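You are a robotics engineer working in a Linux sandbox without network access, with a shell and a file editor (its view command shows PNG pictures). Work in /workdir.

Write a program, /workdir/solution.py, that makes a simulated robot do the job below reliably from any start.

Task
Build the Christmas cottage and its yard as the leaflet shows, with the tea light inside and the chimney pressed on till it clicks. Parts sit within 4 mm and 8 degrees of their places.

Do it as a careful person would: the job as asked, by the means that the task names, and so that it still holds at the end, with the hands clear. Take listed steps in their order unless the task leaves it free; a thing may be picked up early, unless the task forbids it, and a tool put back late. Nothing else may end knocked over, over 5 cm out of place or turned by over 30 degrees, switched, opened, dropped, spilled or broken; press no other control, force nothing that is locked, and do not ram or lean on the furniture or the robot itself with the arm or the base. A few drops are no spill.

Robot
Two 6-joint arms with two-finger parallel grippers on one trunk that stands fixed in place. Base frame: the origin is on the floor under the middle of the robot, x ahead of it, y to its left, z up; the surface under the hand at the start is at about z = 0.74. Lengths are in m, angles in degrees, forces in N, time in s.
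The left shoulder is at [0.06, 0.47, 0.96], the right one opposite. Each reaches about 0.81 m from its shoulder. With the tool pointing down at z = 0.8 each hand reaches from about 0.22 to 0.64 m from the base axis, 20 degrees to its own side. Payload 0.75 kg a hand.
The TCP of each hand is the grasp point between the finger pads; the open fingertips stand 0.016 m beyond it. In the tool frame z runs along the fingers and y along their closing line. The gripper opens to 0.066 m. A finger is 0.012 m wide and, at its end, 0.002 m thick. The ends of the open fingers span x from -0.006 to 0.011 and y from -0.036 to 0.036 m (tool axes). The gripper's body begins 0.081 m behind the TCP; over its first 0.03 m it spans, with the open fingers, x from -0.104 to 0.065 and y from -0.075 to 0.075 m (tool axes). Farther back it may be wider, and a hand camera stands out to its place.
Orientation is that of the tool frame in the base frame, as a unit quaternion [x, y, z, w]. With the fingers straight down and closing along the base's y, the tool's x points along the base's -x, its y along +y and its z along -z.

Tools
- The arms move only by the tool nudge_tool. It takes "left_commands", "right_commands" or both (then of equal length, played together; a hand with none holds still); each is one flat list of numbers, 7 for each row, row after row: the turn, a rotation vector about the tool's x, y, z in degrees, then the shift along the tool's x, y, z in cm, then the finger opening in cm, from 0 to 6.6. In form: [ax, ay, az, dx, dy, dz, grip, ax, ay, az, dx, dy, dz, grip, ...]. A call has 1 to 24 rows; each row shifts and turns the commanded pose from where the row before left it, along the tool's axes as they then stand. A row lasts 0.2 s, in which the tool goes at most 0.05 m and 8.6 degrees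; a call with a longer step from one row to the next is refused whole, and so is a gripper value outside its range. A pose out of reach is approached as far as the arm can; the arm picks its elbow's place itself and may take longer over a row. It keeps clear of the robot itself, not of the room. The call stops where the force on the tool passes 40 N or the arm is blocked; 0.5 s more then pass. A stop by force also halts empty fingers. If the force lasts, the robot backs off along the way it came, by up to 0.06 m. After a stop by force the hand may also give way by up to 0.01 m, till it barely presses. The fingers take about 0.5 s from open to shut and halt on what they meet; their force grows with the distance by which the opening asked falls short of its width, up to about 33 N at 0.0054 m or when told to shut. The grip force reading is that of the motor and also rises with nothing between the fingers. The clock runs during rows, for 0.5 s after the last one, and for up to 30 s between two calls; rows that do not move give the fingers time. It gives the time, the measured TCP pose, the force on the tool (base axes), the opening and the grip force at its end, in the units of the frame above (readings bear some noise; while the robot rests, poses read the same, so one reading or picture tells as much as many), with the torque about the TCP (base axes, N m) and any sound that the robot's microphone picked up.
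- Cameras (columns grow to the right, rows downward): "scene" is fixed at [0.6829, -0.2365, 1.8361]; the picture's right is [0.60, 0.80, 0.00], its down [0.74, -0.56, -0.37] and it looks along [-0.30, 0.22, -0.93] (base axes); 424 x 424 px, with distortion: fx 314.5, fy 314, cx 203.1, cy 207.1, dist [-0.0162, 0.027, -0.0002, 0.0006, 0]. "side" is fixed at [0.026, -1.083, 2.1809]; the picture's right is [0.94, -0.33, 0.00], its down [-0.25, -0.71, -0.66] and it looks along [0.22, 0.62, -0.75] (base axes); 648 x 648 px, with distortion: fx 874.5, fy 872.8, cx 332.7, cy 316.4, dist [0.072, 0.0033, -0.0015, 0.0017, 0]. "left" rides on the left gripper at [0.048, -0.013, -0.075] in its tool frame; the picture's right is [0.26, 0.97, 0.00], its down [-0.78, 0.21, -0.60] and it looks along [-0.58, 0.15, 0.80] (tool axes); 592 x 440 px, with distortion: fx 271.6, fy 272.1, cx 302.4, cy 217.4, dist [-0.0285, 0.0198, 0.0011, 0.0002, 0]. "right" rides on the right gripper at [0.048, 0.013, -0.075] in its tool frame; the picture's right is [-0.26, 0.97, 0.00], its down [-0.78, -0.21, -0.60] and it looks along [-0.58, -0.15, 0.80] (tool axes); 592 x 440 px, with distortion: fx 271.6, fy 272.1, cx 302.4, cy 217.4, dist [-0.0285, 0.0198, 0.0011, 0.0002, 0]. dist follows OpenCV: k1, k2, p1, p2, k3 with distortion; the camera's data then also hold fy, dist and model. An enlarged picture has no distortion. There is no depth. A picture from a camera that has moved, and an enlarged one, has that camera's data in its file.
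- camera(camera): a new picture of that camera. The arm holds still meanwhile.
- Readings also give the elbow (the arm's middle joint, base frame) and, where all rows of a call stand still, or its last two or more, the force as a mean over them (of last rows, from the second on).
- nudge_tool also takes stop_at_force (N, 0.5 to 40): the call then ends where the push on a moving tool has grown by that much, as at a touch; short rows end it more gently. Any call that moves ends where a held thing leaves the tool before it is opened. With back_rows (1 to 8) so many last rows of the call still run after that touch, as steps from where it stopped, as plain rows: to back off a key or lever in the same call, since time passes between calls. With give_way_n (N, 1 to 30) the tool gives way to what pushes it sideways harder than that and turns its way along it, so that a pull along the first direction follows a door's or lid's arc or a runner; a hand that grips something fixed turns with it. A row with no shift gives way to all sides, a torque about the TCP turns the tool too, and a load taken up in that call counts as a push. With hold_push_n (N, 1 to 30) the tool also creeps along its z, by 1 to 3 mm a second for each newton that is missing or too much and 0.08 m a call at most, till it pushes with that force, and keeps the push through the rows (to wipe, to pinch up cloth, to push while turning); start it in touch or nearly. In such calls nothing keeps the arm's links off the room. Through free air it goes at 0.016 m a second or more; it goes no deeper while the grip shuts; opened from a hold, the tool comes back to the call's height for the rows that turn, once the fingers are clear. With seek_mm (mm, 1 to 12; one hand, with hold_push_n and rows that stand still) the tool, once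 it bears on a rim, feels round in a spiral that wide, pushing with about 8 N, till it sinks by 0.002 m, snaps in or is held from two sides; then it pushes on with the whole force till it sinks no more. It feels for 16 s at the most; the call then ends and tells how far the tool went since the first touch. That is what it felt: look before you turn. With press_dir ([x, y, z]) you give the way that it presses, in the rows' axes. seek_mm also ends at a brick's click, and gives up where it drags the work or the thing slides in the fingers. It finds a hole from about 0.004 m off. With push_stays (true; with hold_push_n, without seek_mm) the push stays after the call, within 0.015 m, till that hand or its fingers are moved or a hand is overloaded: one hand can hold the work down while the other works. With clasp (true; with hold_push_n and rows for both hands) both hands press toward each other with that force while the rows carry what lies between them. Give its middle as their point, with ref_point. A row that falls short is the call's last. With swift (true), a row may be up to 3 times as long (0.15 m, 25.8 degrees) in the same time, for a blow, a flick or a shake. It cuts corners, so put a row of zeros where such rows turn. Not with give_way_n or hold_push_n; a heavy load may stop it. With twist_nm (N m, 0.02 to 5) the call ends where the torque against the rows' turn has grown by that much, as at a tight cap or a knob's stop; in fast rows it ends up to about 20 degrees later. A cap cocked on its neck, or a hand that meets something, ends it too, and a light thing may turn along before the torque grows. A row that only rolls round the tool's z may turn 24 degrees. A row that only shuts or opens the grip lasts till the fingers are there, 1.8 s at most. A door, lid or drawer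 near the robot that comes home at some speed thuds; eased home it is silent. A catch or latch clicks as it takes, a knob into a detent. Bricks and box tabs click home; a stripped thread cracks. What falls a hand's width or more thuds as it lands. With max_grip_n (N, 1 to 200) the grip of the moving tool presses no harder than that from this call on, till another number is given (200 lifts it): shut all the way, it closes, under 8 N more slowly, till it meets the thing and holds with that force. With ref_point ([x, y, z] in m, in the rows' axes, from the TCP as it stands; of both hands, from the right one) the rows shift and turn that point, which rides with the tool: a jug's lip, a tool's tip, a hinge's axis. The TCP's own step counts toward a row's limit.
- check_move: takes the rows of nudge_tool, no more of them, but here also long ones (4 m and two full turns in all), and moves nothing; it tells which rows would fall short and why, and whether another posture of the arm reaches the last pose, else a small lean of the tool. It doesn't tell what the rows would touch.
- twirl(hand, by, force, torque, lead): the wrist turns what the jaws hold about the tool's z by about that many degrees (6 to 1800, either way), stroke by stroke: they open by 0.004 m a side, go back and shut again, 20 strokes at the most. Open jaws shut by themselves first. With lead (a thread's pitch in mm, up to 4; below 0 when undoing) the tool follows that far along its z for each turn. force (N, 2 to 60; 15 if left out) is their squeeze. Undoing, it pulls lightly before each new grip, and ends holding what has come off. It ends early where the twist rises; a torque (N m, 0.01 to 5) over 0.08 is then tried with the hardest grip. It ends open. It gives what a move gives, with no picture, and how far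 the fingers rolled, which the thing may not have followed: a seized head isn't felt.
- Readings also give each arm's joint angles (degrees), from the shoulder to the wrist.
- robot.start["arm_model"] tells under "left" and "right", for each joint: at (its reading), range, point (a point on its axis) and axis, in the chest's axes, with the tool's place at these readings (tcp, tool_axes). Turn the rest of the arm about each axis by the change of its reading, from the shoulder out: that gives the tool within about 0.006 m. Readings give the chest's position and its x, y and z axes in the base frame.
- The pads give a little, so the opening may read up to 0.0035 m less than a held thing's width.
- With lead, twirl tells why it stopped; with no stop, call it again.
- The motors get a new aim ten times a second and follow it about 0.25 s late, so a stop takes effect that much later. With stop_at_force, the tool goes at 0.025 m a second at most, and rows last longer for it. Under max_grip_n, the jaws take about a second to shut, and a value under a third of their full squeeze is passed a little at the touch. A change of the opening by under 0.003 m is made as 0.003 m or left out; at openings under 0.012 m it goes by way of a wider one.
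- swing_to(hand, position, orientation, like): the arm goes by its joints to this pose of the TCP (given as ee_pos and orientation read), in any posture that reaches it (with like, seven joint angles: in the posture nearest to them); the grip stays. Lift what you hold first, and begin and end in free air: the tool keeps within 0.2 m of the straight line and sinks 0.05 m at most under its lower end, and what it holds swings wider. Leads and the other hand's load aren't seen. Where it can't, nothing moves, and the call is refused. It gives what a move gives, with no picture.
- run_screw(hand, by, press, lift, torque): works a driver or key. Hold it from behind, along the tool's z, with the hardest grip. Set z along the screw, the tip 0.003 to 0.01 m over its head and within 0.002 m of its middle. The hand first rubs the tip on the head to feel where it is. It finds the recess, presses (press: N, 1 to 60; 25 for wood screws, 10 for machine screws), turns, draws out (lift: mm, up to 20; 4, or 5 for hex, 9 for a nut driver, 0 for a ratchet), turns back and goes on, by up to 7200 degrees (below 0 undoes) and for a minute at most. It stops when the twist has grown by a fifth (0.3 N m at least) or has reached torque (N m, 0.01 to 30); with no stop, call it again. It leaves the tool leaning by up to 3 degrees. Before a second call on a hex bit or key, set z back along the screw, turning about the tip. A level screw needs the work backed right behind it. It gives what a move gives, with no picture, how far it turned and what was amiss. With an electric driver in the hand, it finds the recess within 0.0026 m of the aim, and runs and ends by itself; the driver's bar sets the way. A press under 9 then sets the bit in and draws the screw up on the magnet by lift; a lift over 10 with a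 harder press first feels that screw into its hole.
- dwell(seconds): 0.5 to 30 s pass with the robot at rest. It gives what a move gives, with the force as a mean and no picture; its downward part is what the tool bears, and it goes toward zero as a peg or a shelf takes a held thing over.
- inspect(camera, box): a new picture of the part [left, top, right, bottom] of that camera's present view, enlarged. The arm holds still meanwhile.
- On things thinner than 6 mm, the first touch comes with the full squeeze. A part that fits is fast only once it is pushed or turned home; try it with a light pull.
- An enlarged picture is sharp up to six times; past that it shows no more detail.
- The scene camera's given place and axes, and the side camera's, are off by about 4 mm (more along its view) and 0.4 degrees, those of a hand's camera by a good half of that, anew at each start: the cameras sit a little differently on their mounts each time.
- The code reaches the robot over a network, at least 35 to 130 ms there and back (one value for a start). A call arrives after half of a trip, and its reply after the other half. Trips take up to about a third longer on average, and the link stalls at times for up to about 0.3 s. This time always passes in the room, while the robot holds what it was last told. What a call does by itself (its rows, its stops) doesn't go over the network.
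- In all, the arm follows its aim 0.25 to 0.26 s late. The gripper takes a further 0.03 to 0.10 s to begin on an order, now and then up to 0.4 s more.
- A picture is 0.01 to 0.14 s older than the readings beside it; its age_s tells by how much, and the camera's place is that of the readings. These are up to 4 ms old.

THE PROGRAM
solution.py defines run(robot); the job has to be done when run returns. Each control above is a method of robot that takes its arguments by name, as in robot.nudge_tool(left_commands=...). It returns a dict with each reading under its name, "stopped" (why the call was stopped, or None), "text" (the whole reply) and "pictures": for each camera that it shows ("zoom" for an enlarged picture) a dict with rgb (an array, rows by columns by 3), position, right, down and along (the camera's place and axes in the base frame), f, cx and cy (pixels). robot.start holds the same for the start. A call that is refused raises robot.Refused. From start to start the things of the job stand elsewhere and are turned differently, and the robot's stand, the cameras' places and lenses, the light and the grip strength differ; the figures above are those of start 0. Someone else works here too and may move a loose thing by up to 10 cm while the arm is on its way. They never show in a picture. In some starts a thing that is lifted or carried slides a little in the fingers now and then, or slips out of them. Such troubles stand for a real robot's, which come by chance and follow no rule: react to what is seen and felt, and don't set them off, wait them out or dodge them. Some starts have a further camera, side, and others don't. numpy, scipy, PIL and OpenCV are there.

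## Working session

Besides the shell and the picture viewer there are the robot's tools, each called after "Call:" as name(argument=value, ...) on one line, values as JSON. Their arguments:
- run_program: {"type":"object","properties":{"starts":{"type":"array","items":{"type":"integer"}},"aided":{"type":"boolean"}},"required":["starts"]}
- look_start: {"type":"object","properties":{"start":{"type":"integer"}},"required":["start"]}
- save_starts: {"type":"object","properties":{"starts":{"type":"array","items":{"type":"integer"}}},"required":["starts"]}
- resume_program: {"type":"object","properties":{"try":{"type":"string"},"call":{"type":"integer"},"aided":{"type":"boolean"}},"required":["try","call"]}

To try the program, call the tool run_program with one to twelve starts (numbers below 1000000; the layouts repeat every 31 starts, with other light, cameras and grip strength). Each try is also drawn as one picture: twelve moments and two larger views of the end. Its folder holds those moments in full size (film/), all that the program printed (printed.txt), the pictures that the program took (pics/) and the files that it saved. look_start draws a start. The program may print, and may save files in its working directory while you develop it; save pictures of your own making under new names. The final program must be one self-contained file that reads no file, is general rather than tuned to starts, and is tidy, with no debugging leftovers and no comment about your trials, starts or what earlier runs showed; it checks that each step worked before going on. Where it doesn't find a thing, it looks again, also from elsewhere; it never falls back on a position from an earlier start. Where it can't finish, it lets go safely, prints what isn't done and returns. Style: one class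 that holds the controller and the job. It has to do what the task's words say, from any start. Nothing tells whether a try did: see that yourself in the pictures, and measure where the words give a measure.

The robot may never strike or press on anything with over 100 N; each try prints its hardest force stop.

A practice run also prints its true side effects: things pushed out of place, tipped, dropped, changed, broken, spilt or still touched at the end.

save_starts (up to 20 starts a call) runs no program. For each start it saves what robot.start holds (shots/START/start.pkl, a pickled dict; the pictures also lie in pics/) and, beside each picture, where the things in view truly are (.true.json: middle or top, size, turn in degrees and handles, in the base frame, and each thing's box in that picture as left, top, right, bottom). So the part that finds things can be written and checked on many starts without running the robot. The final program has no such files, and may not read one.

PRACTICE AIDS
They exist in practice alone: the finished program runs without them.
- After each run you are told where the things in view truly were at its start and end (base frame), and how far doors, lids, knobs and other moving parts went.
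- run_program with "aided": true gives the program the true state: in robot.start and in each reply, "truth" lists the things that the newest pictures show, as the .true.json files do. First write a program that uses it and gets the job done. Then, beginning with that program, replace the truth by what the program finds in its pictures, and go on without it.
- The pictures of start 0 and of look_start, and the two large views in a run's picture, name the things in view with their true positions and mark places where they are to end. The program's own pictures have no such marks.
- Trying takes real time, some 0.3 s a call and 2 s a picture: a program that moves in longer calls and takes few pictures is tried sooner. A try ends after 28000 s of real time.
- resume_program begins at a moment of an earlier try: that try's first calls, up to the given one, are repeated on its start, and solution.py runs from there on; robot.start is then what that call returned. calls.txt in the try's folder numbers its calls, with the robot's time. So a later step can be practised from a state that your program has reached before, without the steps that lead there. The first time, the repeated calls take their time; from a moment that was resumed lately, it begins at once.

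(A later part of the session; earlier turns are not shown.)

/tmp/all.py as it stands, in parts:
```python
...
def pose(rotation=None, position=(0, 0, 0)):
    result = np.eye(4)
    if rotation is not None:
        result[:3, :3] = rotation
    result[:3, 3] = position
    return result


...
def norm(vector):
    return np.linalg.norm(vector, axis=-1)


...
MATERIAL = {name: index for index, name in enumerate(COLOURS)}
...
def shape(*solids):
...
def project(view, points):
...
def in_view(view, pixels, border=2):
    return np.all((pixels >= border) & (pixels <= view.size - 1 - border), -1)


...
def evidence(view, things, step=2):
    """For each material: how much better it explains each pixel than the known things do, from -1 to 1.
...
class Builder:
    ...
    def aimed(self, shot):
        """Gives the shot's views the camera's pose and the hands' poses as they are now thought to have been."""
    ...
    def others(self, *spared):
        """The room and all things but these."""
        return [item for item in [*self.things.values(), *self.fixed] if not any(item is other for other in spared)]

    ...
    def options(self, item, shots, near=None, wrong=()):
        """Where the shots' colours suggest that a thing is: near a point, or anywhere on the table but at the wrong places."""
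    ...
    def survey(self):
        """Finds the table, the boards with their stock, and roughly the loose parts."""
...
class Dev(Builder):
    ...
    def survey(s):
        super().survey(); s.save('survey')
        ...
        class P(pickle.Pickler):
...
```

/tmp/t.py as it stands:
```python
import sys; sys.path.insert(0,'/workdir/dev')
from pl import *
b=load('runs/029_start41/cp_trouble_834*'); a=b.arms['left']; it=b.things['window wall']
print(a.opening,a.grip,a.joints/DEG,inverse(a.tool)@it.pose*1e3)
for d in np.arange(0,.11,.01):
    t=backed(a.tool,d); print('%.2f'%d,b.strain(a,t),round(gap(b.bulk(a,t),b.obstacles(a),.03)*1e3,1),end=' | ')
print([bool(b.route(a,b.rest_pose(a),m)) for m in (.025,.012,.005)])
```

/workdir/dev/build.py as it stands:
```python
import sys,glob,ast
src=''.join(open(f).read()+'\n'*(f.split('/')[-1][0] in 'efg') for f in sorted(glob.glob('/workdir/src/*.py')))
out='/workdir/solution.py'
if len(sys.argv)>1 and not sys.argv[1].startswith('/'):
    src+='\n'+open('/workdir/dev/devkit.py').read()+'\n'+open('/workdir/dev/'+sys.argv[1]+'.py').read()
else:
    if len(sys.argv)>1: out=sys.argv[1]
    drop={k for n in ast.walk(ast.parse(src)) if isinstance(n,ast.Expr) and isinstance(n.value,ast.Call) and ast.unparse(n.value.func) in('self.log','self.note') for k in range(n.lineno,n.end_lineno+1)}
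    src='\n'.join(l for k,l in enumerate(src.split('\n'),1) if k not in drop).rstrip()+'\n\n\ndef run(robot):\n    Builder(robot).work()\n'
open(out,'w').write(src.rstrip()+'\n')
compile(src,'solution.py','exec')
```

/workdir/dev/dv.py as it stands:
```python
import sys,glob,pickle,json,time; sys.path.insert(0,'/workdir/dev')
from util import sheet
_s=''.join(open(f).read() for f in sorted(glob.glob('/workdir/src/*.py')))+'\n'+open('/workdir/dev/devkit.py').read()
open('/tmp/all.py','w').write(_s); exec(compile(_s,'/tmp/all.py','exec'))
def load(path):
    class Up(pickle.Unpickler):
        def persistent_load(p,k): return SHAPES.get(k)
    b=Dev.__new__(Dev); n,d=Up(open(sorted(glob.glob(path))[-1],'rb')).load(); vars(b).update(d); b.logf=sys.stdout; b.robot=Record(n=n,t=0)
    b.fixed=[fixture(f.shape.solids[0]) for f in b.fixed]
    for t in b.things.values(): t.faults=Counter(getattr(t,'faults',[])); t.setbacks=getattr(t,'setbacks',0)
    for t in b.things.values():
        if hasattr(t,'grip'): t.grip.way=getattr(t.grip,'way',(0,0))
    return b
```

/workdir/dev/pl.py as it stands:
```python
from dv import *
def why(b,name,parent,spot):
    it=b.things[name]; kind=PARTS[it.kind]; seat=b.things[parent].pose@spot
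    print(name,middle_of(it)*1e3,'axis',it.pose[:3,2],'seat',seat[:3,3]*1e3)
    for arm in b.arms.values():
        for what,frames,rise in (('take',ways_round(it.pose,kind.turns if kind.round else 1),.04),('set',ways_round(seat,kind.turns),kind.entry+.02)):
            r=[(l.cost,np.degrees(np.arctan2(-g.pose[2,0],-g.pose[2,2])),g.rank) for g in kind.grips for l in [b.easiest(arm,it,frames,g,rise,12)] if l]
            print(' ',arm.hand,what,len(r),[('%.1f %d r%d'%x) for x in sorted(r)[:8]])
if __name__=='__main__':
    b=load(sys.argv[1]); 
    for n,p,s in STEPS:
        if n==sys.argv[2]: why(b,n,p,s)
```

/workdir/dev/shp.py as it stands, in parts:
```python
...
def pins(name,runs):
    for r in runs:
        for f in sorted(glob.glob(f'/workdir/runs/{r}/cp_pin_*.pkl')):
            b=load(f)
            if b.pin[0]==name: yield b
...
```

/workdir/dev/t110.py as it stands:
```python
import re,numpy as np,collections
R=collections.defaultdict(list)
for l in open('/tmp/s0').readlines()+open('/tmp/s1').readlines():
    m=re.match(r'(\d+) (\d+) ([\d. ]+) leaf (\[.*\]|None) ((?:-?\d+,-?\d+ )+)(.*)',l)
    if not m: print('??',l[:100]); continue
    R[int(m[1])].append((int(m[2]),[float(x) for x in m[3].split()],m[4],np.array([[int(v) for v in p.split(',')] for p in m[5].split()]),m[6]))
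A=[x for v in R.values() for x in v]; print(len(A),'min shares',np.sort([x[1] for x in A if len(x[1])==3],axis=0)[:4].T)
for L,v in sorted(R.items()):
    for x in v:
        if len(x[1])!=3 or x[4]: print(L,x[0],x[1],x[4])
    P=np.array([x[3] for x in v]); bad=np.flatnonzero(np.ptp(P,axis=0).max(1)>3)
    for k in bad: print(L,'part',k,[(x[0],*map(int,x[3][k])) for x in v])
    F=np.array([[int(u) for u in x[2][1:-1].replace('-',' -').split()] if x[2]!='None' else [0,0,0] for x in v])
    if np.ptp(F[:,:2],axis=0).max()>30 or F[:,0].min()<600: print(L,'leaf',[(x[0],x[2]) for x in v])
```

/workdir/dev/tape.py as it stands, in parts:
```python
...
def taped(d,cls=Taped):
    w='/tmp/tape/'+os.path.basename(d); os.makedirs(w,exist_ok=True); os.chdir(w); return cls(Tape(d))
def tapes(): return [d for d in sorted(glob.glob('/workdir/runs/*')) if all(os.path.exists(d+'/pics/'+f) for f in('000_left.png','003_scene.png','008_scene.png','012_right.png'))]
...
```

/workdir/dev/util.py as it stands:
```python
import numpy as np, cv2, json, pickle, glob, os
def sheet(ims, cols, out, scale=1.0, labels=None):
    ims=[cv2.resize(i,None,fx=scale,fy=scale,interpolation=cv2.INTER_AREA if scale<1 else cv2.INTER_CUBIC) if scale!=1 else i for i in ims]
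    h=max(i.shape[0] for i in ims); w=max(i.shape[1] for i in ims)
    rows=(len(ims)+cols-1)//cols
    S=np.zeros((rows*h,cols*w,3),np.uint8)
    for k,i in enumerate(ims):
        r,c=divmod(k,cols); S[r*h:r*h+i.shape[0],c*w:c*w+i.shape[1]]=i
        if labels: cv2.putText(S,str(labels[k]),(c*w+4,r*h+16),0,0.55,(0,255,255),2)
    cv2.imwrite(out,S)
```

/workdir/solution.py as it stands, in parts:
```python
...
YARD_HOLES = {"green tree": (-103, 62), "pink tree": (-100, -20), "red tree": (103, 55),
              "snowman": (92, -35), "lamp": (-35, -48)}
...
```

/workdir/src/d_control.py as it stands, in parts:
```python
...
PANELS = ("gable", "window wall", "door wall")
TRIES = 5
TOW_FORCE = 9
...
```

```bash
cd /workdir; sed -i 's/^TRIES = 5/TRIES = 7/' src/d_control.py; dev/wide 049; wc -l /tmp/s0 /tmp/s1 /tmp/s0_old /tmp/s1_old; cd dev; python t110.py; echo OLD; sed 's#/tmp/s0#/tmp/s0_old#; s#/tmp/s1#/tmp/s1_old#' t110.py > /tmp/t.py; python /tmp/t.py
```

```text
   36 /tmp/s0
   36 /tmp/s1
   35 /tmp/s0_old
   35 /tmp/s1_old
  142 total
72 min shares [[0.85 0.87 0.88 0.89]
 [0.76 0.76 0.76 0.76]
 [0.78 0.81 0.81 0.81]]
4 part 4 [(4, 0, 0), (221, 30, -30), (66, 30, -30)]
16 leaf [(16, '[602  15 605]'), (78, '[592  20 600]'), (47, '[592  15 595]')]
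19 part 2 [(50, 70, -31), (112, 31, -36), (19, 31, -36), (81, 70, -31)]
25 part 5 [(25, 40, -32), (56, 57, -39)]
26 part 2 [(26, 56, -48), (88, 36, -44)]
OLD
70 min shares [[0.85 0.87 0.88 0.89]
 [0.75 0.76 0.76 0.76]
 [0.81 0.81 0.81 0.82]]
1 part 5 [(63, 35, -20), (1, 48, -8), (125, 48, -8)]
4 part 4 [(66, 30, -30), (4, 0, 0), (221, 30, -30)]
16 leaf [(47, '[592  15 595]'), (16, '[602  15 605]'), (78, '[592  20 600]')]
19 part 2 [(19, 31, -36), (81, 70, -31), (50, 70, -31), (112, 31, -36)]
19 part 5 [(19, 31, -29), (81, 31, -29), (50, 60, -45), (112, 31, -29)]
23 part 4 [(23, 38, -22), (85, 38, -21), (54, 55, -6)]
25 part 4 [(56, 54, 2), (25, 72, -30)]
25 part 5 [(56, 71, -30), (25, 40, -32)]
26 part 2 [(88, 36, -44), (26, 56, -49)]
29 part 5 [(60, 47, -45), (122, 62, -33), (29, 62, -33), (91, 47, -44), (153, 47, -44)]
```

View /workdir/v/wide.png

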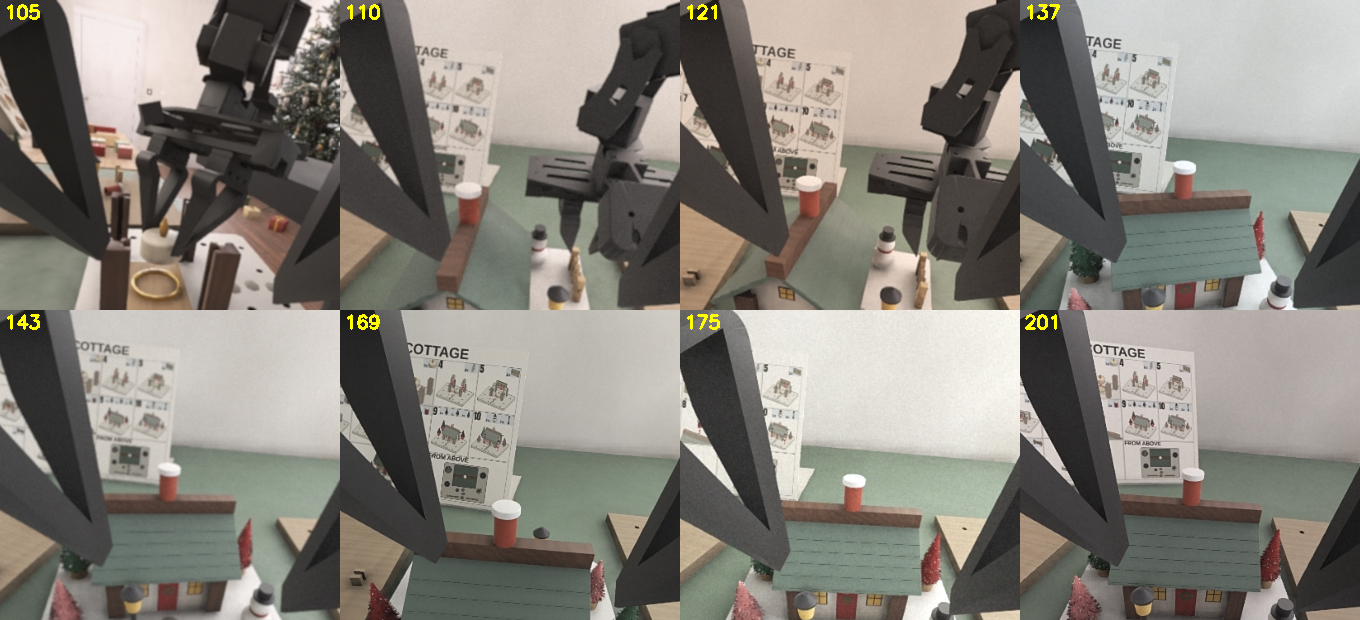

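```bash
cd /workdir/dev; export OMP_NUM_THREADS=1; cat > t127.py <<'E'
from tape import *
class T(Taped):
    def spot(s,item,shots,wrong=()): s.all=shots
d=[x for x in tapes() if x.endswith('start'+sys.argv[1])][-1]; print(d)
b=taped(d,T); b.keep=False; b.survey(); P=np.array([eval(sys.argv[2])]); M=MATERIAL[sys.argv[3]]
print(b.fixed[0].shape.solids[0].low)
ims=[]
for h in b.all:
    for v in b.aimed(h).views[1:] or h.views:
        px=project(v,P)[0]
        if not in_view(v,px): continue
        pr=evidence(v,b.others()); r=int(0.045*v.focal[0]/norm(P[0]-v.pose[:3,3]))
        g=cv2.resize(cv2.applyColorMap(((pr.gain[...,M].astype(float)+1)*127).astype(np.uint8),cv2.COLORMAP_JET)//(1+2*(pr.depth==0).astype(np.uint8))[...,None],tuple(v.size))
        ims.append(np.vstack([cv2.resize(cv2.getRectSubPix(x,(2*r,2*r),tuple(map(float,px))),(180,180)) for x in (v.rgb[...,::-1].astype(np.uint8),g)]))
cv2.imwrite('/workdir/v/a.png',np.hstack(ims))
for o in b.options(b.things[sys.argv[4]],b.all,P[0])[:4]: print(o.pose[:3,3]*1e3,o.pose[2,2],o.score*1e3,o.share)
E
python t127.py 4 "[.30,-.30,.757]" wax "tea light"
```

```text
/workdir/runs/043_start4
[ 0.28 -0.58  0.71]
[ 314.21 -305.38  750.65] 0.819190101849586 1.106269380542184 0.9381728687114174
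[ 308.21 -305.17  757.85] 1.0 1.0626440737815575 0.8468559294034966
[ 309.97 -299.33  768.27] -0.7896680929613064 1.0261119039034223 0.9159258860660502
[ 312.48 -310.69  769.57] -0.7597719174428236 1.001119202234364 0.8770357769150582
```

View /workdir/v/a.png

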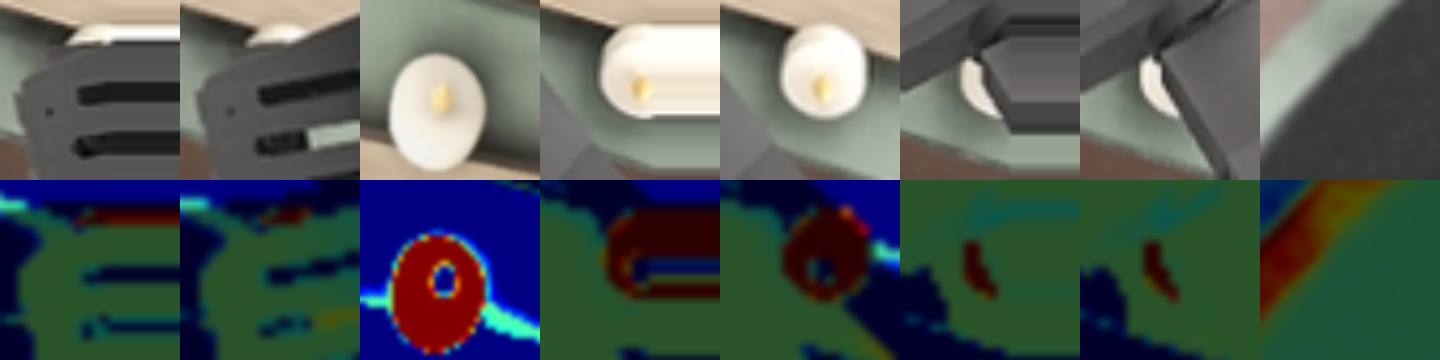

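```bash
cd /workdir; python dev/build.py; cp solution.py bak/final_051.py; tar czf bak/ctx19b.tgz src dev/*.py; awk 'length>130' solution.py
```

```text
(no output)
```

Call:
run_program(starts=[136,118,120,152,124,126,127,128])

```text
start 136: the program ran to its end; ended at 1709 s after 992 calls; force stops 0; side effects: none; picture: runs/051_start136/film.png
truly, at the start (base frame, m): snowy yard base middle [0.548, 0.099, 0.752], turned -95.0 degrees; grooved corner post middle [0.396, 0.493, 0.785], turned -91.0 degrees; grooved corner post middle [0.395, 0.427, 0.785], turned -91.0 degrees; grooved corner post middle [0.395, 0.361, 0.785], turned -91.0 degrees; grooved corner post middle [0.394, 0.295, 0.785], turned -91.0 degrees; door wall middle [0.456, 0.458, 0.793], turned -91.0 degrees; window wall middle [0.454, 0.328, 0.793], turned -91.0 degrees; gable wall middle [0.516, 0.477, 0.812], turned -91.0 degrees; gable wall middle [0.591, 0.476, 0.812], turned -91.0 degrees; battery tea light middle [0.611, -0.206, 0.776], turned 141.0 degrees; cottage roof middle [0.564, 0.339, 0.794], turned -91.0 degrees; picket fence middle [0.398, -0.299, 0.77], turned -90.0 degrees; picket fence middle [0.453, -0.298, 0.77], turned -90.0 degrees; green brush tree middle [0.597, -0.132, 0.804], turned -90.0 degrees; pink brush tree middle [0.379, -0.456, 0.753], turned 30.0 degrees; red brush tree middle [0.741, -0.31, 0.754], turned 5.0 degrees
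truly, at the end (base frame, m): snowy yard base middle [0.408, 0.068, 0.752], turned -97.0 degrees; grooved corner post middle [0.486, 0.113, 0.787], turned 173.0 degrees; grooved corner post middle [0.473, 0.007, 0.787], turned 83.0 degrees; grooved corner post middle [0.4, 0.016, 0.787], turned -6.0 degrees; grooved corner post middle [0.412, 0.121, 0.787], turned -96.0 degrees; door wall middle [0.406, 0.068, 0.795], turned 83.0 degrees; window wall middle [0.48, 0.059, 0.795], turned 83.0 degrees; gable wall middle [0.436, 0.011, 0.814], turned -7.0 degrees; gable wall middle [0.448, 0.117, 0.814], turned 174.0 degrees; battery tea light middle [0.443, 0.065, 0.778], turned 143.0 degrees; cottage roof middle [0.442, 0.064, 0.859], turned 84.0 degrees; picket fence middle [0.316, 0.021, 0.772], turned 83.0 degrees; picket fence middle [0.33, 0.136, 0.772], turned -96.0 degrees; green brush tree middle [0.482, 0.163, 0.806], turned 67.0 degrees; pink brush tree middle [0.4, 0.17, 0.788], turned 41.0 degrees; red brush tree middle [0.451, -0.04, 0.796], turned 159.0 degrees
The cottage and its yard are built.

start 118: the program ran to its end; ended at 1614 s after 962 calls; force stops 0; side effects: none; picture: runs/051_start118/film.png
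truly, at the start (base frame, m): snowy yard base middle [0.517, 0.017, 0.752], turned -1.0 degrees; grooved corner post middle [0.409, 0.446, 0.785], turned -95.0 degrees; grooved corner post middle [0.403, 0.38, 0.785], turned -95.0 degrees; grooved corner post middle [0.397, 0.314, 0.785], turned -95.0 degrees; grooved corner post middle [0.391, 0.249, 0.785], turned -95.0 degrees; door wall middle [0.465, 0.406, 0.793], turned -95.0 degrees; window wall middle [0.454, 0.276, 0.793], turned -95.0 degrees; gable wall middle [0.527, 0.42, 0.812], turned -95.0 degrees; gable wall middle [0.602, 0.413, 0.812], turned -95.0 degrees; battery tea light middle [0.72, -0.298, 0.765], turned -69.0 degrees; cottage roof middle [0.607, 0.214, 0.785], turned -5.0 degrees; picket fence middle [0.46, -0.371, 0.77], turned -87.0 degrees; picket fence middle [0.514, -0.369, 0.77], turned -87.0 degrees; green brush tree middle [0.652, -0.198, 0.804], turned -87.0 degrees; pink brush tree middle [0.562, -0.506, 0.753], turned 5.0 degrees; red brush tree middle [0.66, -0.367, 0.794], turned -87.0 degrees
truly, at the end (base frame, m): snowy yard base middle [0.414, 0.043, 0.752], turned -8.0 degrees; grooved corner post middle [0.372, 0.122, 0.787], turned -98.0 degrees; grooved corner post middle [0.477, 0.106, 0.787], turned 172.0 degrees; grooved corner post middle [0.466, 0.033, 0.787], turned 81.0 degrees; grooved corner post middle [0.361, 0.048, 0.787], turned -8.0 degrees; door wall middle [0.414, 0.04, 0.795], turned -8.0 degrees; window wall middle [0.425, 0.113, 0.795], turned 172.0 degrees; gable wall middle [0.472, 0.069, 0.814], turned 82.0 degrees; gable wall middle [0.366, 0.085, 0.814], turned 82.0 degrees; battery tea light middle [0.42, 0.077, 0.778], turned -113.0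 degrees; cottage roof middle [0.418, 0.077, 0.859], turned -9.0 degrees; picket fence middle [0.459, -0.051, 0.772], turned -8.0 degrees; picket fence middle [0.344, -0.034, 0.772], turned -8.0 degrees; green brush tree middle [0.321, 0.119, 0.806], turned -135.0 degrees; pink brush tree middle [0.312, 0.038, 0.788], turned -159.0 degrees; red brush tree middle [0.524, 0.082, 0.796], turned 124.0 degrees
The cottage and its yard are built.

start 120: the program ran to its end; ended at 1685 s after 1010 calls; force stops 0; side effects: none; picture: runs/051_start120/film.png
truly, at the start (base frame, m): snowy yard base middle [0.57, 0.136, 0.752], turned 84.0 degrees; grooved corner post middle [0.402, 0.542, 0.785], turned -92.0 degrees; grooved corner post middle [0.4, 0.476, 0.785], turned -92.0 degrees; grooved corner post middle [0.397, 0.41, 0.785], turned -92.0 degrees; grooved corner post middle [0.394, 0.344, 0.785], turned -92.0 degrees; door wall middle [0.461, 0.505, 0.793], turned -92.0 degrees; window wall middle [0.455, 0.375, 0.793], turned -92.0 degrees; gable wall middle [0.522, 0.522, 0.812], turned -92.0 degrees; gable wall middle [0.597, 0.519, 0.812], turned -92.0 degrees; battery tea light middle [0.585, -0.227, 0.776], turned -84.0 degrees; cottage roof middle [0.566, 0.383, 0.794], turned -92.0 degrees; picket fence middle [0.415, -0.265, 0.77], turned -90.0 degrees; picket fence middle [0.47, -0.265, 0.77], turned -90.0 degrees; green brush tree middle [0.575, -0.44, 0.754], turned 5.0 degrees; pink brush tree middle [0.747, -0.221, 0.753], turned -114.0 degrees; red brush tree middle [0.487, -0.009, 0.763], turned 62.0 degrees
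truly, at the end (base frame, m): snowy yard base middle [0.38, 0.098, 0.752], turned 87.0 degrees; grooved corner post middle [0.304, 0.049, 0.786], turned -3.0 degrees; grooved corner post middle [0.311, 0.155, 0.786], turned -94.0 degrees; grooved corner post middle [0.385, 0.151, 0.787], turned 177.0 degrees; grooved corner post middle [0.378, 0.045, 0.787], turned 87.0 degrees; door wall middle [0.382, 0.097, 0.794], turned -93.0 degrees; window wall middle [0.308, 0.102, 0.793], turned 86.0 degrees; gable wall middle [0.348, 0.153, 0.813], turned 176.0 degrees; gable wall middle [0.34, 0.046, 0.813], turned 177.0 degrees; battery tea light middle [0.345, 0.1, 0.777], turned -81.0 degrees; cottage roof middle [0.343, 0.1, 0.857], turned 86.0 degrees; picket fence middle [0.469, 0.151, 0.772], turned -94.0 degrees; picket fence middle [0.462, 0.035, 0.772], turned 87.0 degrees; green brush tree middle [0.311, -0.001, 0.805], turned -114.0 degrees; pink brush tree middle [0.393, -0.003, 0.787], turned -9.0 degrees; red brush tree middle [0.331, 0.204, 0.795], turned 177.0 degrees
The cottage and its yard are built.

start 152: the program ran to its end; ended at 2029 s after 1217 calls; force stops 0; side effects: none; picture: runs/051_start152/film.png
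truly, at the start (base frame, m): snowy yard base middle [0.516, 0.028, 0.752], turned -14.0 degrees; grooved corner post middle [0.386, 0.436, 0.785], turned -89.0 degrees; grooved corner post middle [0.386, 0.37, 0.785], turned -89.0 degrees; grooved corner post middle [0.387, 0.304, 0.785], turned -89.0 degrees; grooved corner post middle [0.387, 0.238, 0.785], turned -89.0 degrees; door wall middle [0.446, 0.402, 0.793], turned -89.0 degrees; window wall middle [0.447, 0.272, 0.793], turned -89.0 degrees; gable wall middle [0.506, 0.422, 0.812], turned -89.0 degrees; gable wall middle [0.581, 0.423, 0.812], turned -89.0 degrees; battery tea light middle [0.385, -0.182, 0.776], turned -104.0 degrees; cottage roof middle [0.557, 0.286, 0.794], turned -89.0 degrees; picket fence middle [0.415, -0.365, 0.77], turned -90.0 degrees; picket fence middle [0.47, -0.365, 0.77], turned -90.0 degrees; green brush tree middle [0.615, -0.2, 0.804], turned -90.0 degrees; pink brush tree middle [0.53, -0.117, 0.753], turned -152.0 degrees; red brush tree middle [0.46, -0.517, 0.754], turned 2.0 degrees
truly, at the end (base frame, m): snowy yard base middle [0.418, 0.045, 0.752], turned -12.0 degrees; grooved corner post middle [0.381, 0.127, 0.787], turned -102.0 degrees; grooved corner post middle [0.485, 0.104, 0.787], turned 168.0 degrees; grooved corner post middle [0.47, 0.032, 0.787], turned 78.0 degrees; grooved corner post middle [0.366, 0.054, 0.787], turned -12.0 degrees; door wall middle [0.419, 0.043, 0.795], turned 168.0 degrees; window wall middle [0.434, 0.115, 0.795], turned -12.0 degrees; gable wall middle [0.478, 0.069, 0.814], turned -102.0 degrees; gable wall middle [0.374, 0.091, 0.814], turned -102.0 degrees; battery tea light middle [0.425, 0.079, 0.778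], turned -14.0 degrees; cottage roof middle [0.426, 0.08, 0.859], turned 168.0 degrees; picket fence middle [0.456, -0.052, 0.772], turned 168.0 degrees; picket fence middle [0.344, -0.027, 0.772], turned -12.0 degrees; green brush tree middle [0.331, 0.127, 0.806], turned -137.0 degrees; pink brush tree middle [0.316, 0.046, 0.788], turned 172.0 degrees; red brush tree middle [0.53, 0.077, 0.796], turned 1.0 degrees
The cottage and its yard are built.

start 124: the program ran to its end; ended at 1491 s after 922 calls; force stops 0; side effects: none; picture: runs/051_start124/film.png
truly, at the start (base frame, m): snowy yard base middle [0.517, 0.043, 0.752], turned 83.0 degrees; grooved corner post middle [0.345, 0.44, 0.785], turned -78.0 degrees; grooved corner post middle [0.359, 0.375, 0.785], turned -78.0 degrees; grooved corner post middle [0.372, 0.31, 0.785], turned -78.0 degrees; grooved corner post middle [0.386, 0.246, 0.785], turned -78.0 degrees; door wall middle [0.411, 0.418, 0.793], turned -78.0 degrees; window wall middle [0.438, 0.29, 0.793], turned -78.0 degrees; gable wall middle [0.466, 0.449, 0.812], turned -78.0 degrees; gable wall middle [0.539, 0.465, 0.812], turned -78.0 degrees; battery tea light middle [0.337, -0.191, 0.776], turned 24.0 degrees; cottage roof middle [0.572, 0.306, 0.794], turned 96.0 degrees; picket fence middle [0.353, -0.358, 0.77], turned -94.0 degrees; picket fence middle [0.408, -0.362, 0.77], turned -94.0 degrees; green brush tree middle [0.564, -0.208, 0.804], turned -94.0 degrees; pink brush tree middle [0.622, -0.221, 0.78], turned 84.0 degrees; red brush tree middle [0.328, -0.433, 0.788], turned 95.0 degrees
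truly, at the end (base frame, m): snowy yard base middle [0.368, 0.041, 0.752], turned 84.0 degrees; grooved corner post middle [0.291, -0.004, 0.787], turned -5.0 degrees; grooved corner post middle [0.302, 0.101, 0.787], turned -96.0 degrees; grooved corner post middle [0.375, 0.094, 0.787], turned 174.0 degrees; grooved corner post middle [0.364, -0.012, 0.787], turned 84.0 degrees; door wall middle [0.37, 0.041, 0.795], turned 84.0 degrees; window wall middle [0.296, 0.049, 0.795], turned 84.0 degrees; gable wall middle [0.338, 0.098, 0.814], turned -5.0 degrees; gable wall middle [0.327, -0.008, 0.814], turned 174.0 degrees; battery tea light middle [0.334, 0.046, 0.778], turned -17.0 degrees; cottage roof middle [0.332, 0.043, 0.859], turned -96.0 degrees; picket fence middle [0.46, 0.09, 0.772], turned -96.0 degrees; picket fence middle [0.448, -0.025, 0.772], turned -96.0 degrees; green brush tree middle [0.296, -0.055, 0.806], turned -55.0 degrees; pink brush tree middle [0.378, -0.06, 0.788], turned -150.0 degrees; red brush tree middle [0.324, 0.149, 0.796], turned 55.0 degrees
The cottage and its yard are built.

start 126: the program ran to its end; ended at 1698 s after 996 calls; force stops 0; side effects: none; picture: runs/051_start126/film.png
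truly, at the start (base frame, m): snowy yard base middle [0.502, 0.036, 0.752], turned -98.0 degrees; grooved corner post middle [0.371, 0.456, 0.785], turned -92.0 degrees; grooved corner post middle [0.369, 0.39, 0.785], turned -92.0 degrees; grooved corner post middle [0.366, 0.324, 0.785], turned -92.0 degrees; grooved corner post middle [0.363, 0.259, 0.785], turned -92.0 degrees; door wall middle [0.43, 0.419, 0.793], turned -92.0 degrees; window wall middle [0.424, 0.289, 0.793], turned -92.0 degrees; gable wall middle [0.491, 0.436, 0.812], turned -92.0 degrees; gable wall middle [0.565, 0.433, 0.812], turned -92.0 degrees; battery tea light middle [0.387, -0.227, 0.776], turned -94.0 degrees; cottage roof middle [0.572, 0.292, 0.794], turned -13.0 degrees; picket fence middle [0.332, -0.347, 0.77], turned -93.0 degrees; picket fence middle [0.387, -0.35, 0.77], turned -93.0 degrees; green brush tree middle [0.541, -0.194, 0.804], turned -93.0 degrees; pink brush tree middle [0.384, -0.439, 0.78], turned -83.0 degrees; red brush tree middle [0.593, -0.293, 0.788], turned 103.0 degrees
truly, at the end (base frame, m): snowy yard base middle [0.369, 0.037, 0.752], turned -99.0 degrees; grooved corner post middle [0.449, 0.079, 0.788], turned 171.0 degrees; grooved corner post middle [0.432, -0.026, 0.787], turned 81.0 degrees; grooved corner post middle [0.359, -0.015, 0.788], turned -9.0 degrees; grooved corner post middle [0.375, 0.09, 0.787], turned -99.0 degrees; door wall middle [0.367, 0.037, 0.795], turned -99.0 degrees; window wall middle [0.441, 0.026, 0.795], turned -99.0 degrees; gable wall middle [0.396, -0.021, 0.814], turned -9.0 degrees; gable wall middle [0.412, 0.085, 0.814], turned 172.0 degrees; battery tea light middle [0.403, 0.031, 0.778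], turned 60.0 degrees; cottage roof middle [0.404, 0.032, 0.859], turned -99.0 degrees; picket fence middle [0.275, -0.006, 0.772], turned 81.0 degrees; picket fence middle [0.294, 0.108, 0.772], turned -99.0 degrees; green brush tree middle [0.446, 0.129, 0.806], turned 101.0 degrees; pink brush tree middle [0.365, 0.139, 0.788], turned 65.0 degrees; red brush tree middle [0.408, -0.073, 0.796], turned -160.0 degrees
The cottage and its yard are built.

start 127: the program ran to its end; ended at 1514 s after 944 calls; force stops 0; side effects: none; picture: runs/051_start127/film.png
truly, at the start (base frame, m): snowy yard base middle [0.431, 0.007, 0.752], turned -174.0 degrees; grooved corner post middle [0.369, 0.397, 0.785], turned -86.0 degrees; grooved corner post middle [0.374, 0.331, 0.785], turned -86.0 degrees; grooved corner post middle [0.379, 0.265, 0.785], turned -86.0 degrees; grooved corner post middle [0.384, 0.2, 0.785], turned -86.0 degrees; door wall middle [0.431, 0.367, 0.793], turned -86.0 degrees; window wall middle [0.441, 0.237, 0.793], turned -86.0 degrees; gable wall middle [0.49, 0.391, 0.812], turned -86.0 degrees; gable wall middle [0.564, 0.397, 0.812], turned -86.0 degrees; battery tea light middle [0.311, -0.218, 0.765], turned 53.0 degrees; cottage roof middle [0.559, 0.243, 0.794], turned 148.0 degrees; picket fence middle [0.365, -0.365, 0.77], turned -90.0 degrees; picket fence middle [0.42, -0.365, 0.77], turned -90.0 degrees; green brush tree middle [0.565, -0.2, 0.804], turned -90.0 degrees; pink brush tree middle [0.7, -0.335, 0.753], turned 89.0 degrees; red brush tree middle [0.577, -0.437, 0.788], turned -56.0 degrees
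truly, at the end (base frame, m): snowy yard base middle [0.373, 0.046, 0.752], turned -175.0 degrees; grooved corner post middle [0.432, -0.021, 0.787], turned 95.0 degrees; grooved corner post middle [0.326, -0.03, 0.787], turned 5.0 degrees; grooved corner post middle [0.32, 0.043, 0.787], turned -85.0 degrees; grooved corner post middle [0.426, 0.052, 0.787], turned -175.0 degrees; door wall middle [0.372, 0.048, 0.795], turned 5.0 degrees; window wall middle [0.378, -0.026, 0.795], turned -175.0 degrees; gable wall middle [0.324, 0.006, 0.814], turned 95.0 degrees; gable wall middle [0.429, 0.015, 0.814], turned 95.0 degrees; battery tea light middle [0.376, 0.012, 0.778], turned -138.0 degrees; cottage roof middle [0.376, 0.01, 0.859], turned -175.0 degrees; picket fence middle [0.308, 0.126, 0.772], turned -175.0 degrees; picket fence middle [0.424, 0.136, 0.772], turned -175.0 degrees; green brush tree middle [0.481, -0.007, 0.806], turned 32.0 degrees; pink brush tree middle [0.471, 0.074, 0.788], turned -138.0 degrees; red brush tree middle [0.275, -0.018, 0.796], turned -124.0 degrees
The cottage and its yard are built.

start 128: the program ran to its end; ended at 1484 s after 930 calls; force stops 0; side effects: none; picture: runs/051_start128/film.png
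truly, at the start (base frame, m): snowy yard base middle [0.48, 0.028, 0.752], turned -11.0 degrees; grooved corner post middle [0.354, 0.412, 0.785], turned -85.0 degrees; grooved corner post middle [0.359, 0.346, 0.785], turned -85.0 degrees; grooved corner post middle [0.365, 0.28, 0.785], turned -85.0 degrees; grooved corner post middle [0.37, 0.215, 0.785], turned -85.0 degrees; door wall middle [0.417, 0.382, 0.793], turned -85.0 degrees; window wall middle [0.427, 0.252, 0.793], turned -85.0 degrees; gable wall middle [0.475, 0.407, 0.812], turned -85.0 degrees; gable wall middle [0.549, 0.413, 0.812], turned -85.0 degrees; battery tea light middle [0.303, -0.303, 0.765], turned -4.0 degrees; cottage roof middle [0.559, 0.276, 0.794], turned -15.0 degrees; picket fence middle [0.359, -0.38, 0.77], turned -89.0 degrees; picket fence middle [0.414, -0.379, 0.77], turned -89.0 degrees; green brush tree middle [0.614, -0.268, 0.798], turned 9.0 degrees; pink brush tree middle [0.558, -0.297, 0.786], turned -89.0 degrees; red brush tree middle [0.583, -0.552, 0.754], turned -55.0 degrees
truly, at the end (base frame, m): snowy yard base middle [0.375, 0.043, 0.752], turned -7.0 degrees; grooved corner post middle [0.331, 0.12, 0.787], turned -97.0 degrees; grooved corner post middle [0.436, 0.108, 0.788], turned 173.0 degrees; grooved corner post middle [0.428, 0.034, 0.788], turned 83.0 degrees; grooved corner post middle [0.322, 0.047, 0.788], turned -7.0 degrees; door wall middle [0.375, 0.041, 0.795], turned -7.0 degrees; window wall middle [0.383, 0.114, 0.795], turned -6.0 degrees; gable wall middle [0.432, 0.071, 0.814], turned 83.0 degrees; gable wall middle [0.326, 0.084, 0.814], turned -97.0 degrees; battery tea light middle [0.38, 0.078, 0.778], turned -162.0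 degrees; cottage roof middle [0.378, 0.078, 0.859], turned 173.0 degrees; picket fence middle [0.423, -0.049, 0.772], turned 173.0 degrees; picket fence middle [0.307, -0.036, 0.772], turned 173.0 degrees; green brush tree middle [0.28, 0.116, 0.806], turned 74.0 degrees; pink brush tree middle [0.273, 0.034, 0.788], turned 177.0 degrees; red brush tree middle [0.484, 0.085, 0.796], turned -39.0 degrees
The cottage and its yard are built.
```

```bash
cd /workdir; cmp solution.py bak/final_051.py && echo same; dev/wide 051; dev/ends 051 1; cat > dev/meas.py <<'E'
# usage: feed lines "start bx by byaw name x y ..." ; prints each part's offset from its place in mm
import sys,numpy as np
from dv import YARD_HOLES
P={'roof':[(0,35)],'tea':[(0,35)],'door':[(0,-2)],'win':[(0,72)],'gable':[(53,35),(-53,35)],'fence':[(58,-86),(-58,-86)],'green':[YARD_HOLES['green tree']],'pink':[YARD_HOLES['pink tree']],'red':[YARD_HOLES['red tree']]}
for l in sys.stdin:
    w=l.split()
    if not w: continue
    b=np.array(w[1:3],float); a=np.radians(float(w[3])); R=np.array([[np.cos(a),-np.sin(a)],[np.sin(a),np.cos(a)]])
    print(w[0],' '.join('%s %.1f'%(w[k],np.linalg.norm((np.array(w[k+1:k+3],float)-b)@R-P[w[k]],axis=1).min()) for k in range(4,len(w),3)))
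E
cd dev; OMP_NUM_THREADS=1 python meas.py <<'E'
136 408 68 -96.5 door 406 68 win 480 59 gable 436 11 gable 448 117 tea 443 65 roof 442 64 fence 316 21 fence 330 136 green 482 163 pink 400 170 red 451 -40
118 414 43 -8 door 414 40 win 425 113 gable 472 69 gable 366 85 tea 420 77 roof 418 77 fence 459 -51 fence 344 -34 green 321 119 pink 312 38 red 524 82
120 380 98 87 door 382 97 win 308 102 gable 348 153 gable 340 46 tea 345 100 roof 343 100 fence 469 151 fence 462 35 green 311 -1 pink 393 -3 red 331 204
152 418 45 -12 door 419 43 win 434 115 gable 478 69 gable 374 91 tea 425 79 roof 426 80 fence 456 -52 fence 344 -27 green 331 127 pink 316 46 red 530 77
124 368 41 84 door 370 41 win 296 49 gable 338 98 gable 327 -8 tea 334 46 roof 332 43 fence 460 90 fence 448 -25 green 296 -55 pink 378 -60 red 324 149
126 369 37 -99 door 367 37 win 441 26 gable 396 -21 gable 412 85 tea 403 31 roof 404 32 fence 275 -6 fence 294 108 green 446 129 pink 365 139 red 408 -73
127 373 46 -175 door 372 48 win 378 -26 gable 324 6 gable 429 15 tea 376 12 roof 376 10 fence 308 126 fence 424 136 green 481 -7 pink 471 74 red 275 -18
128 375 43 -7 door 375 41 win 383 114 gable 432 71 gable 326 84 tea 380 78 roof 378 78 fence 423 -49 fence 307 -36 green 280 116 pink 273 34 red 484 85
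E
```

```text
same
051_start118/pics/1010_zoom.png 051_start120/pics/1057_zoom.png 051_start124/pics/968_zoom.png 051_start126/pics/1044_zoom.png 051_start127/pics/991_zoom.png 051_start128/pics/975_zoom.png 051_start136/pics/1039_zoom.png 051_start152/pics/1261_zoom.png 136 door 0.2 win 1.0 gable 0.9 gable 0.8 tea 1.0 roof 0.8 fence 0.9 fence 1.1 green 0.8 pink 0.7 red 0.6
118 door 1.1 win 1.6 gable 1.4 gable 0.4 tea 1.3 roof 1.1 fence 0.9 fence 0.6 green 0.5 pink 0.9 red 1.2
120 door 0.9 win 0.3 gable 0.3 gable 2.4 tea 0.2 roof 2.1 fence 0.4 fence 1.0 green 1.8 pink 1.7 red 0.6
152 door 1.4 win 1.1 gable 1.2 gable 0.9 tea 0.4 roof 1.1 fence 1.2 fence 0.6 green 0.9 pink 0.2 red 0.4
124 door 0.2 win 0.6 gable 1.0 gable 0.7 tea 1.6 roof 2.0 fence 0.5 fence 0.9 green 0.4 pink 0.8 red 0.2
126 door 0.3 win 0.9 gable 0.7 gable 1.1 tea 0.8 roof 0.6 fence 0.8 fence 0.9 green 0.4 pink 0.2 red 0.9
127 door 0.8 win 1.3 gable 0.9 gable 0.8 tea 0.9 roof 1.1 fence 0.7 fence 1.0 green 0.2 pink 0.7 red 0.3
128 door 0.2 win 0.9 gable 0.3 gable 0.7 tea 0.8 roof 1.3 fence 1.0 fence 0.7 green 1.1 pink 1.4 red 0.1
```

View /workdir/v/ends1.png

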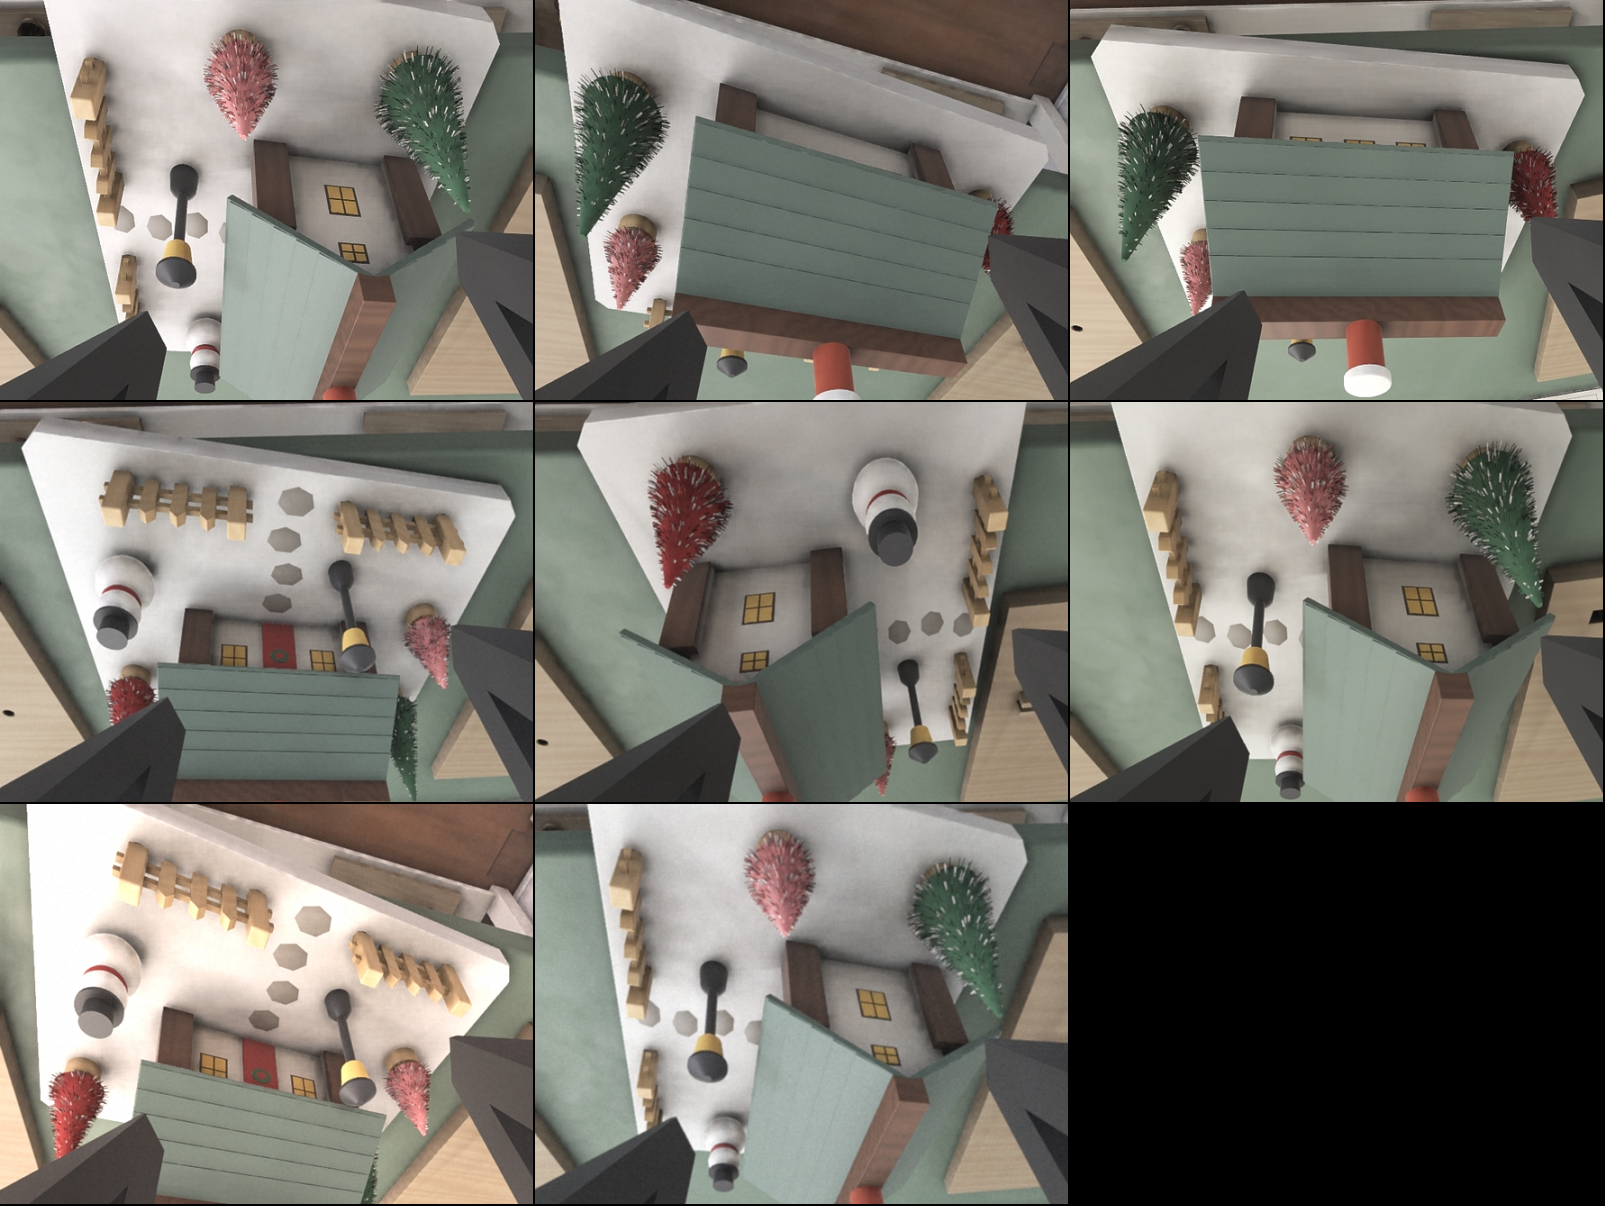

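View /workdir/v/wide.png

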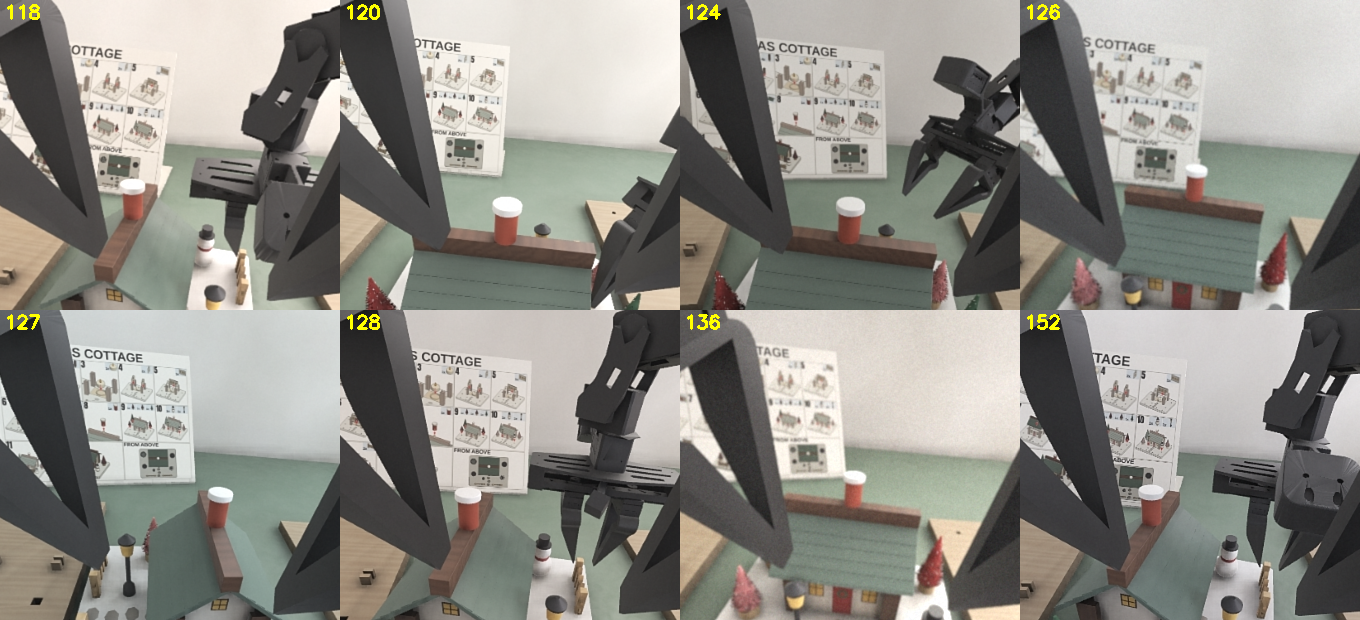

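```bash
cd /workdir; export OMP_NUM_THREADS=1; cat > dev/pins.py <<'E'
# usage: pins.py RUN : where the scene camera's close looks (pinpoint) and outlooks went
import sys,glob,json,os,numpy as np
for d in sorted(glob.glob('/workdir/runs/%s_start*'%sys.argv[1])):
    out=[]
    for f in sorted(glob.glob(d+'/pics/*_zoom.json'),key=lambda f:int(os.path.basename(f).split('_')[0])):
        j=json.load(open(f)); n=int(os.path.basename(f).split('_')[0]); p=np.array(j['position'])
        if p[2]<1.5 or n<22 or not os.path.exists(d+'/pics/%03d_scene.json'%(n-1)): continue
        if os.path.exists(d+'/pics/%03d_zoom.json'%(n+1)): out.append('%d:all'%n); continue
        r=np.array(j['along'])+np.array(j['right'])*(212-j['cx'])/j['f']+np.array(j['down'])*(212-j['cy'])/j['f']
        q=p+r*(0.77-p[2])/r[2]; out.append('%d:(%d,%d)'%(n,q[0]*100,q[1]*100))
    print(d.split('start')[1],*out)
E
python dev/pins.py 051; for s in 120 124; do ls runs/051_start$s/film | tail -3; done; dev/show v/a.png 4 330 $(for s in 120 124; do ls runs/051_start$s/pics/*_right.png | sort -t/ -k4 -n | tail -12 | sed -n '1p;4p;7p;11p'; done)
```

```text
118 31:(66,-21) 42:(54,-49) 53:(66,-38) 64:(71,-29) 76:(39,-31) 94:all 298:(43,-49) 335:(35,-1) 556:(60,22)
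120 31:(57,-44) 40:(74,-21) 54:(48,0) 65:(58,-22) 74:(71,-27) 111:(44,-40) 540:(56,40)
124 31:(58,-20) 42:(63,-21) 54:(33,-43) 65:(34,-18) 77:(29,-35) 521:(59,30)
126 31:(53,-18) 41:(58,-28) 48:all 60:(37,-43) 69:(58,-28) 81:(38,-22) 97:(28,-12) 537:(57,32)
127 30:(57,-19) 39:(68,-33) 51:(57,-44) 62:(29,-21) 71:(47,-31) 550:(56,26)
128 30:(61,-29) 40:(55,-31) 51:(58,-56) 63:(29,-31) 76:(50,-22) 529:(54,27)
136 30:(60,-11) 41:(37,-44) 52:(73,-29) 61:(61,-19) 73:(46,-21) 510:(57,37) 561:(46,-21) 574:(46,-21)
152 31:(62,-20) 40:(53,-11) 53:(46,-51) 64:(38,-17) 75:(36,-25) 116:(53,-11) 507:(56,31) 751:(53,9) 764:(32,4) 768:all 779:(31,10) 784:all 795:(44,7) 799:all 810:(53,8) 815:all 822:all 829:all 836:all 848:(41,6) 853:all 864:(31,10) 869:all 881:(45,7) 885:all 896:(53,8) 901:all 908:all 915:all 922:all 935:(40,7) 940:all 947:all 959:(31,10) 963:all 974:(53,8) 979:all 986:all 993:all 1000:all 1011:(39,6)
09_1209s.png
10_1418s.png
11_1685s.png
09_1016s.png
10_1279s.png
11_1491s.png
```

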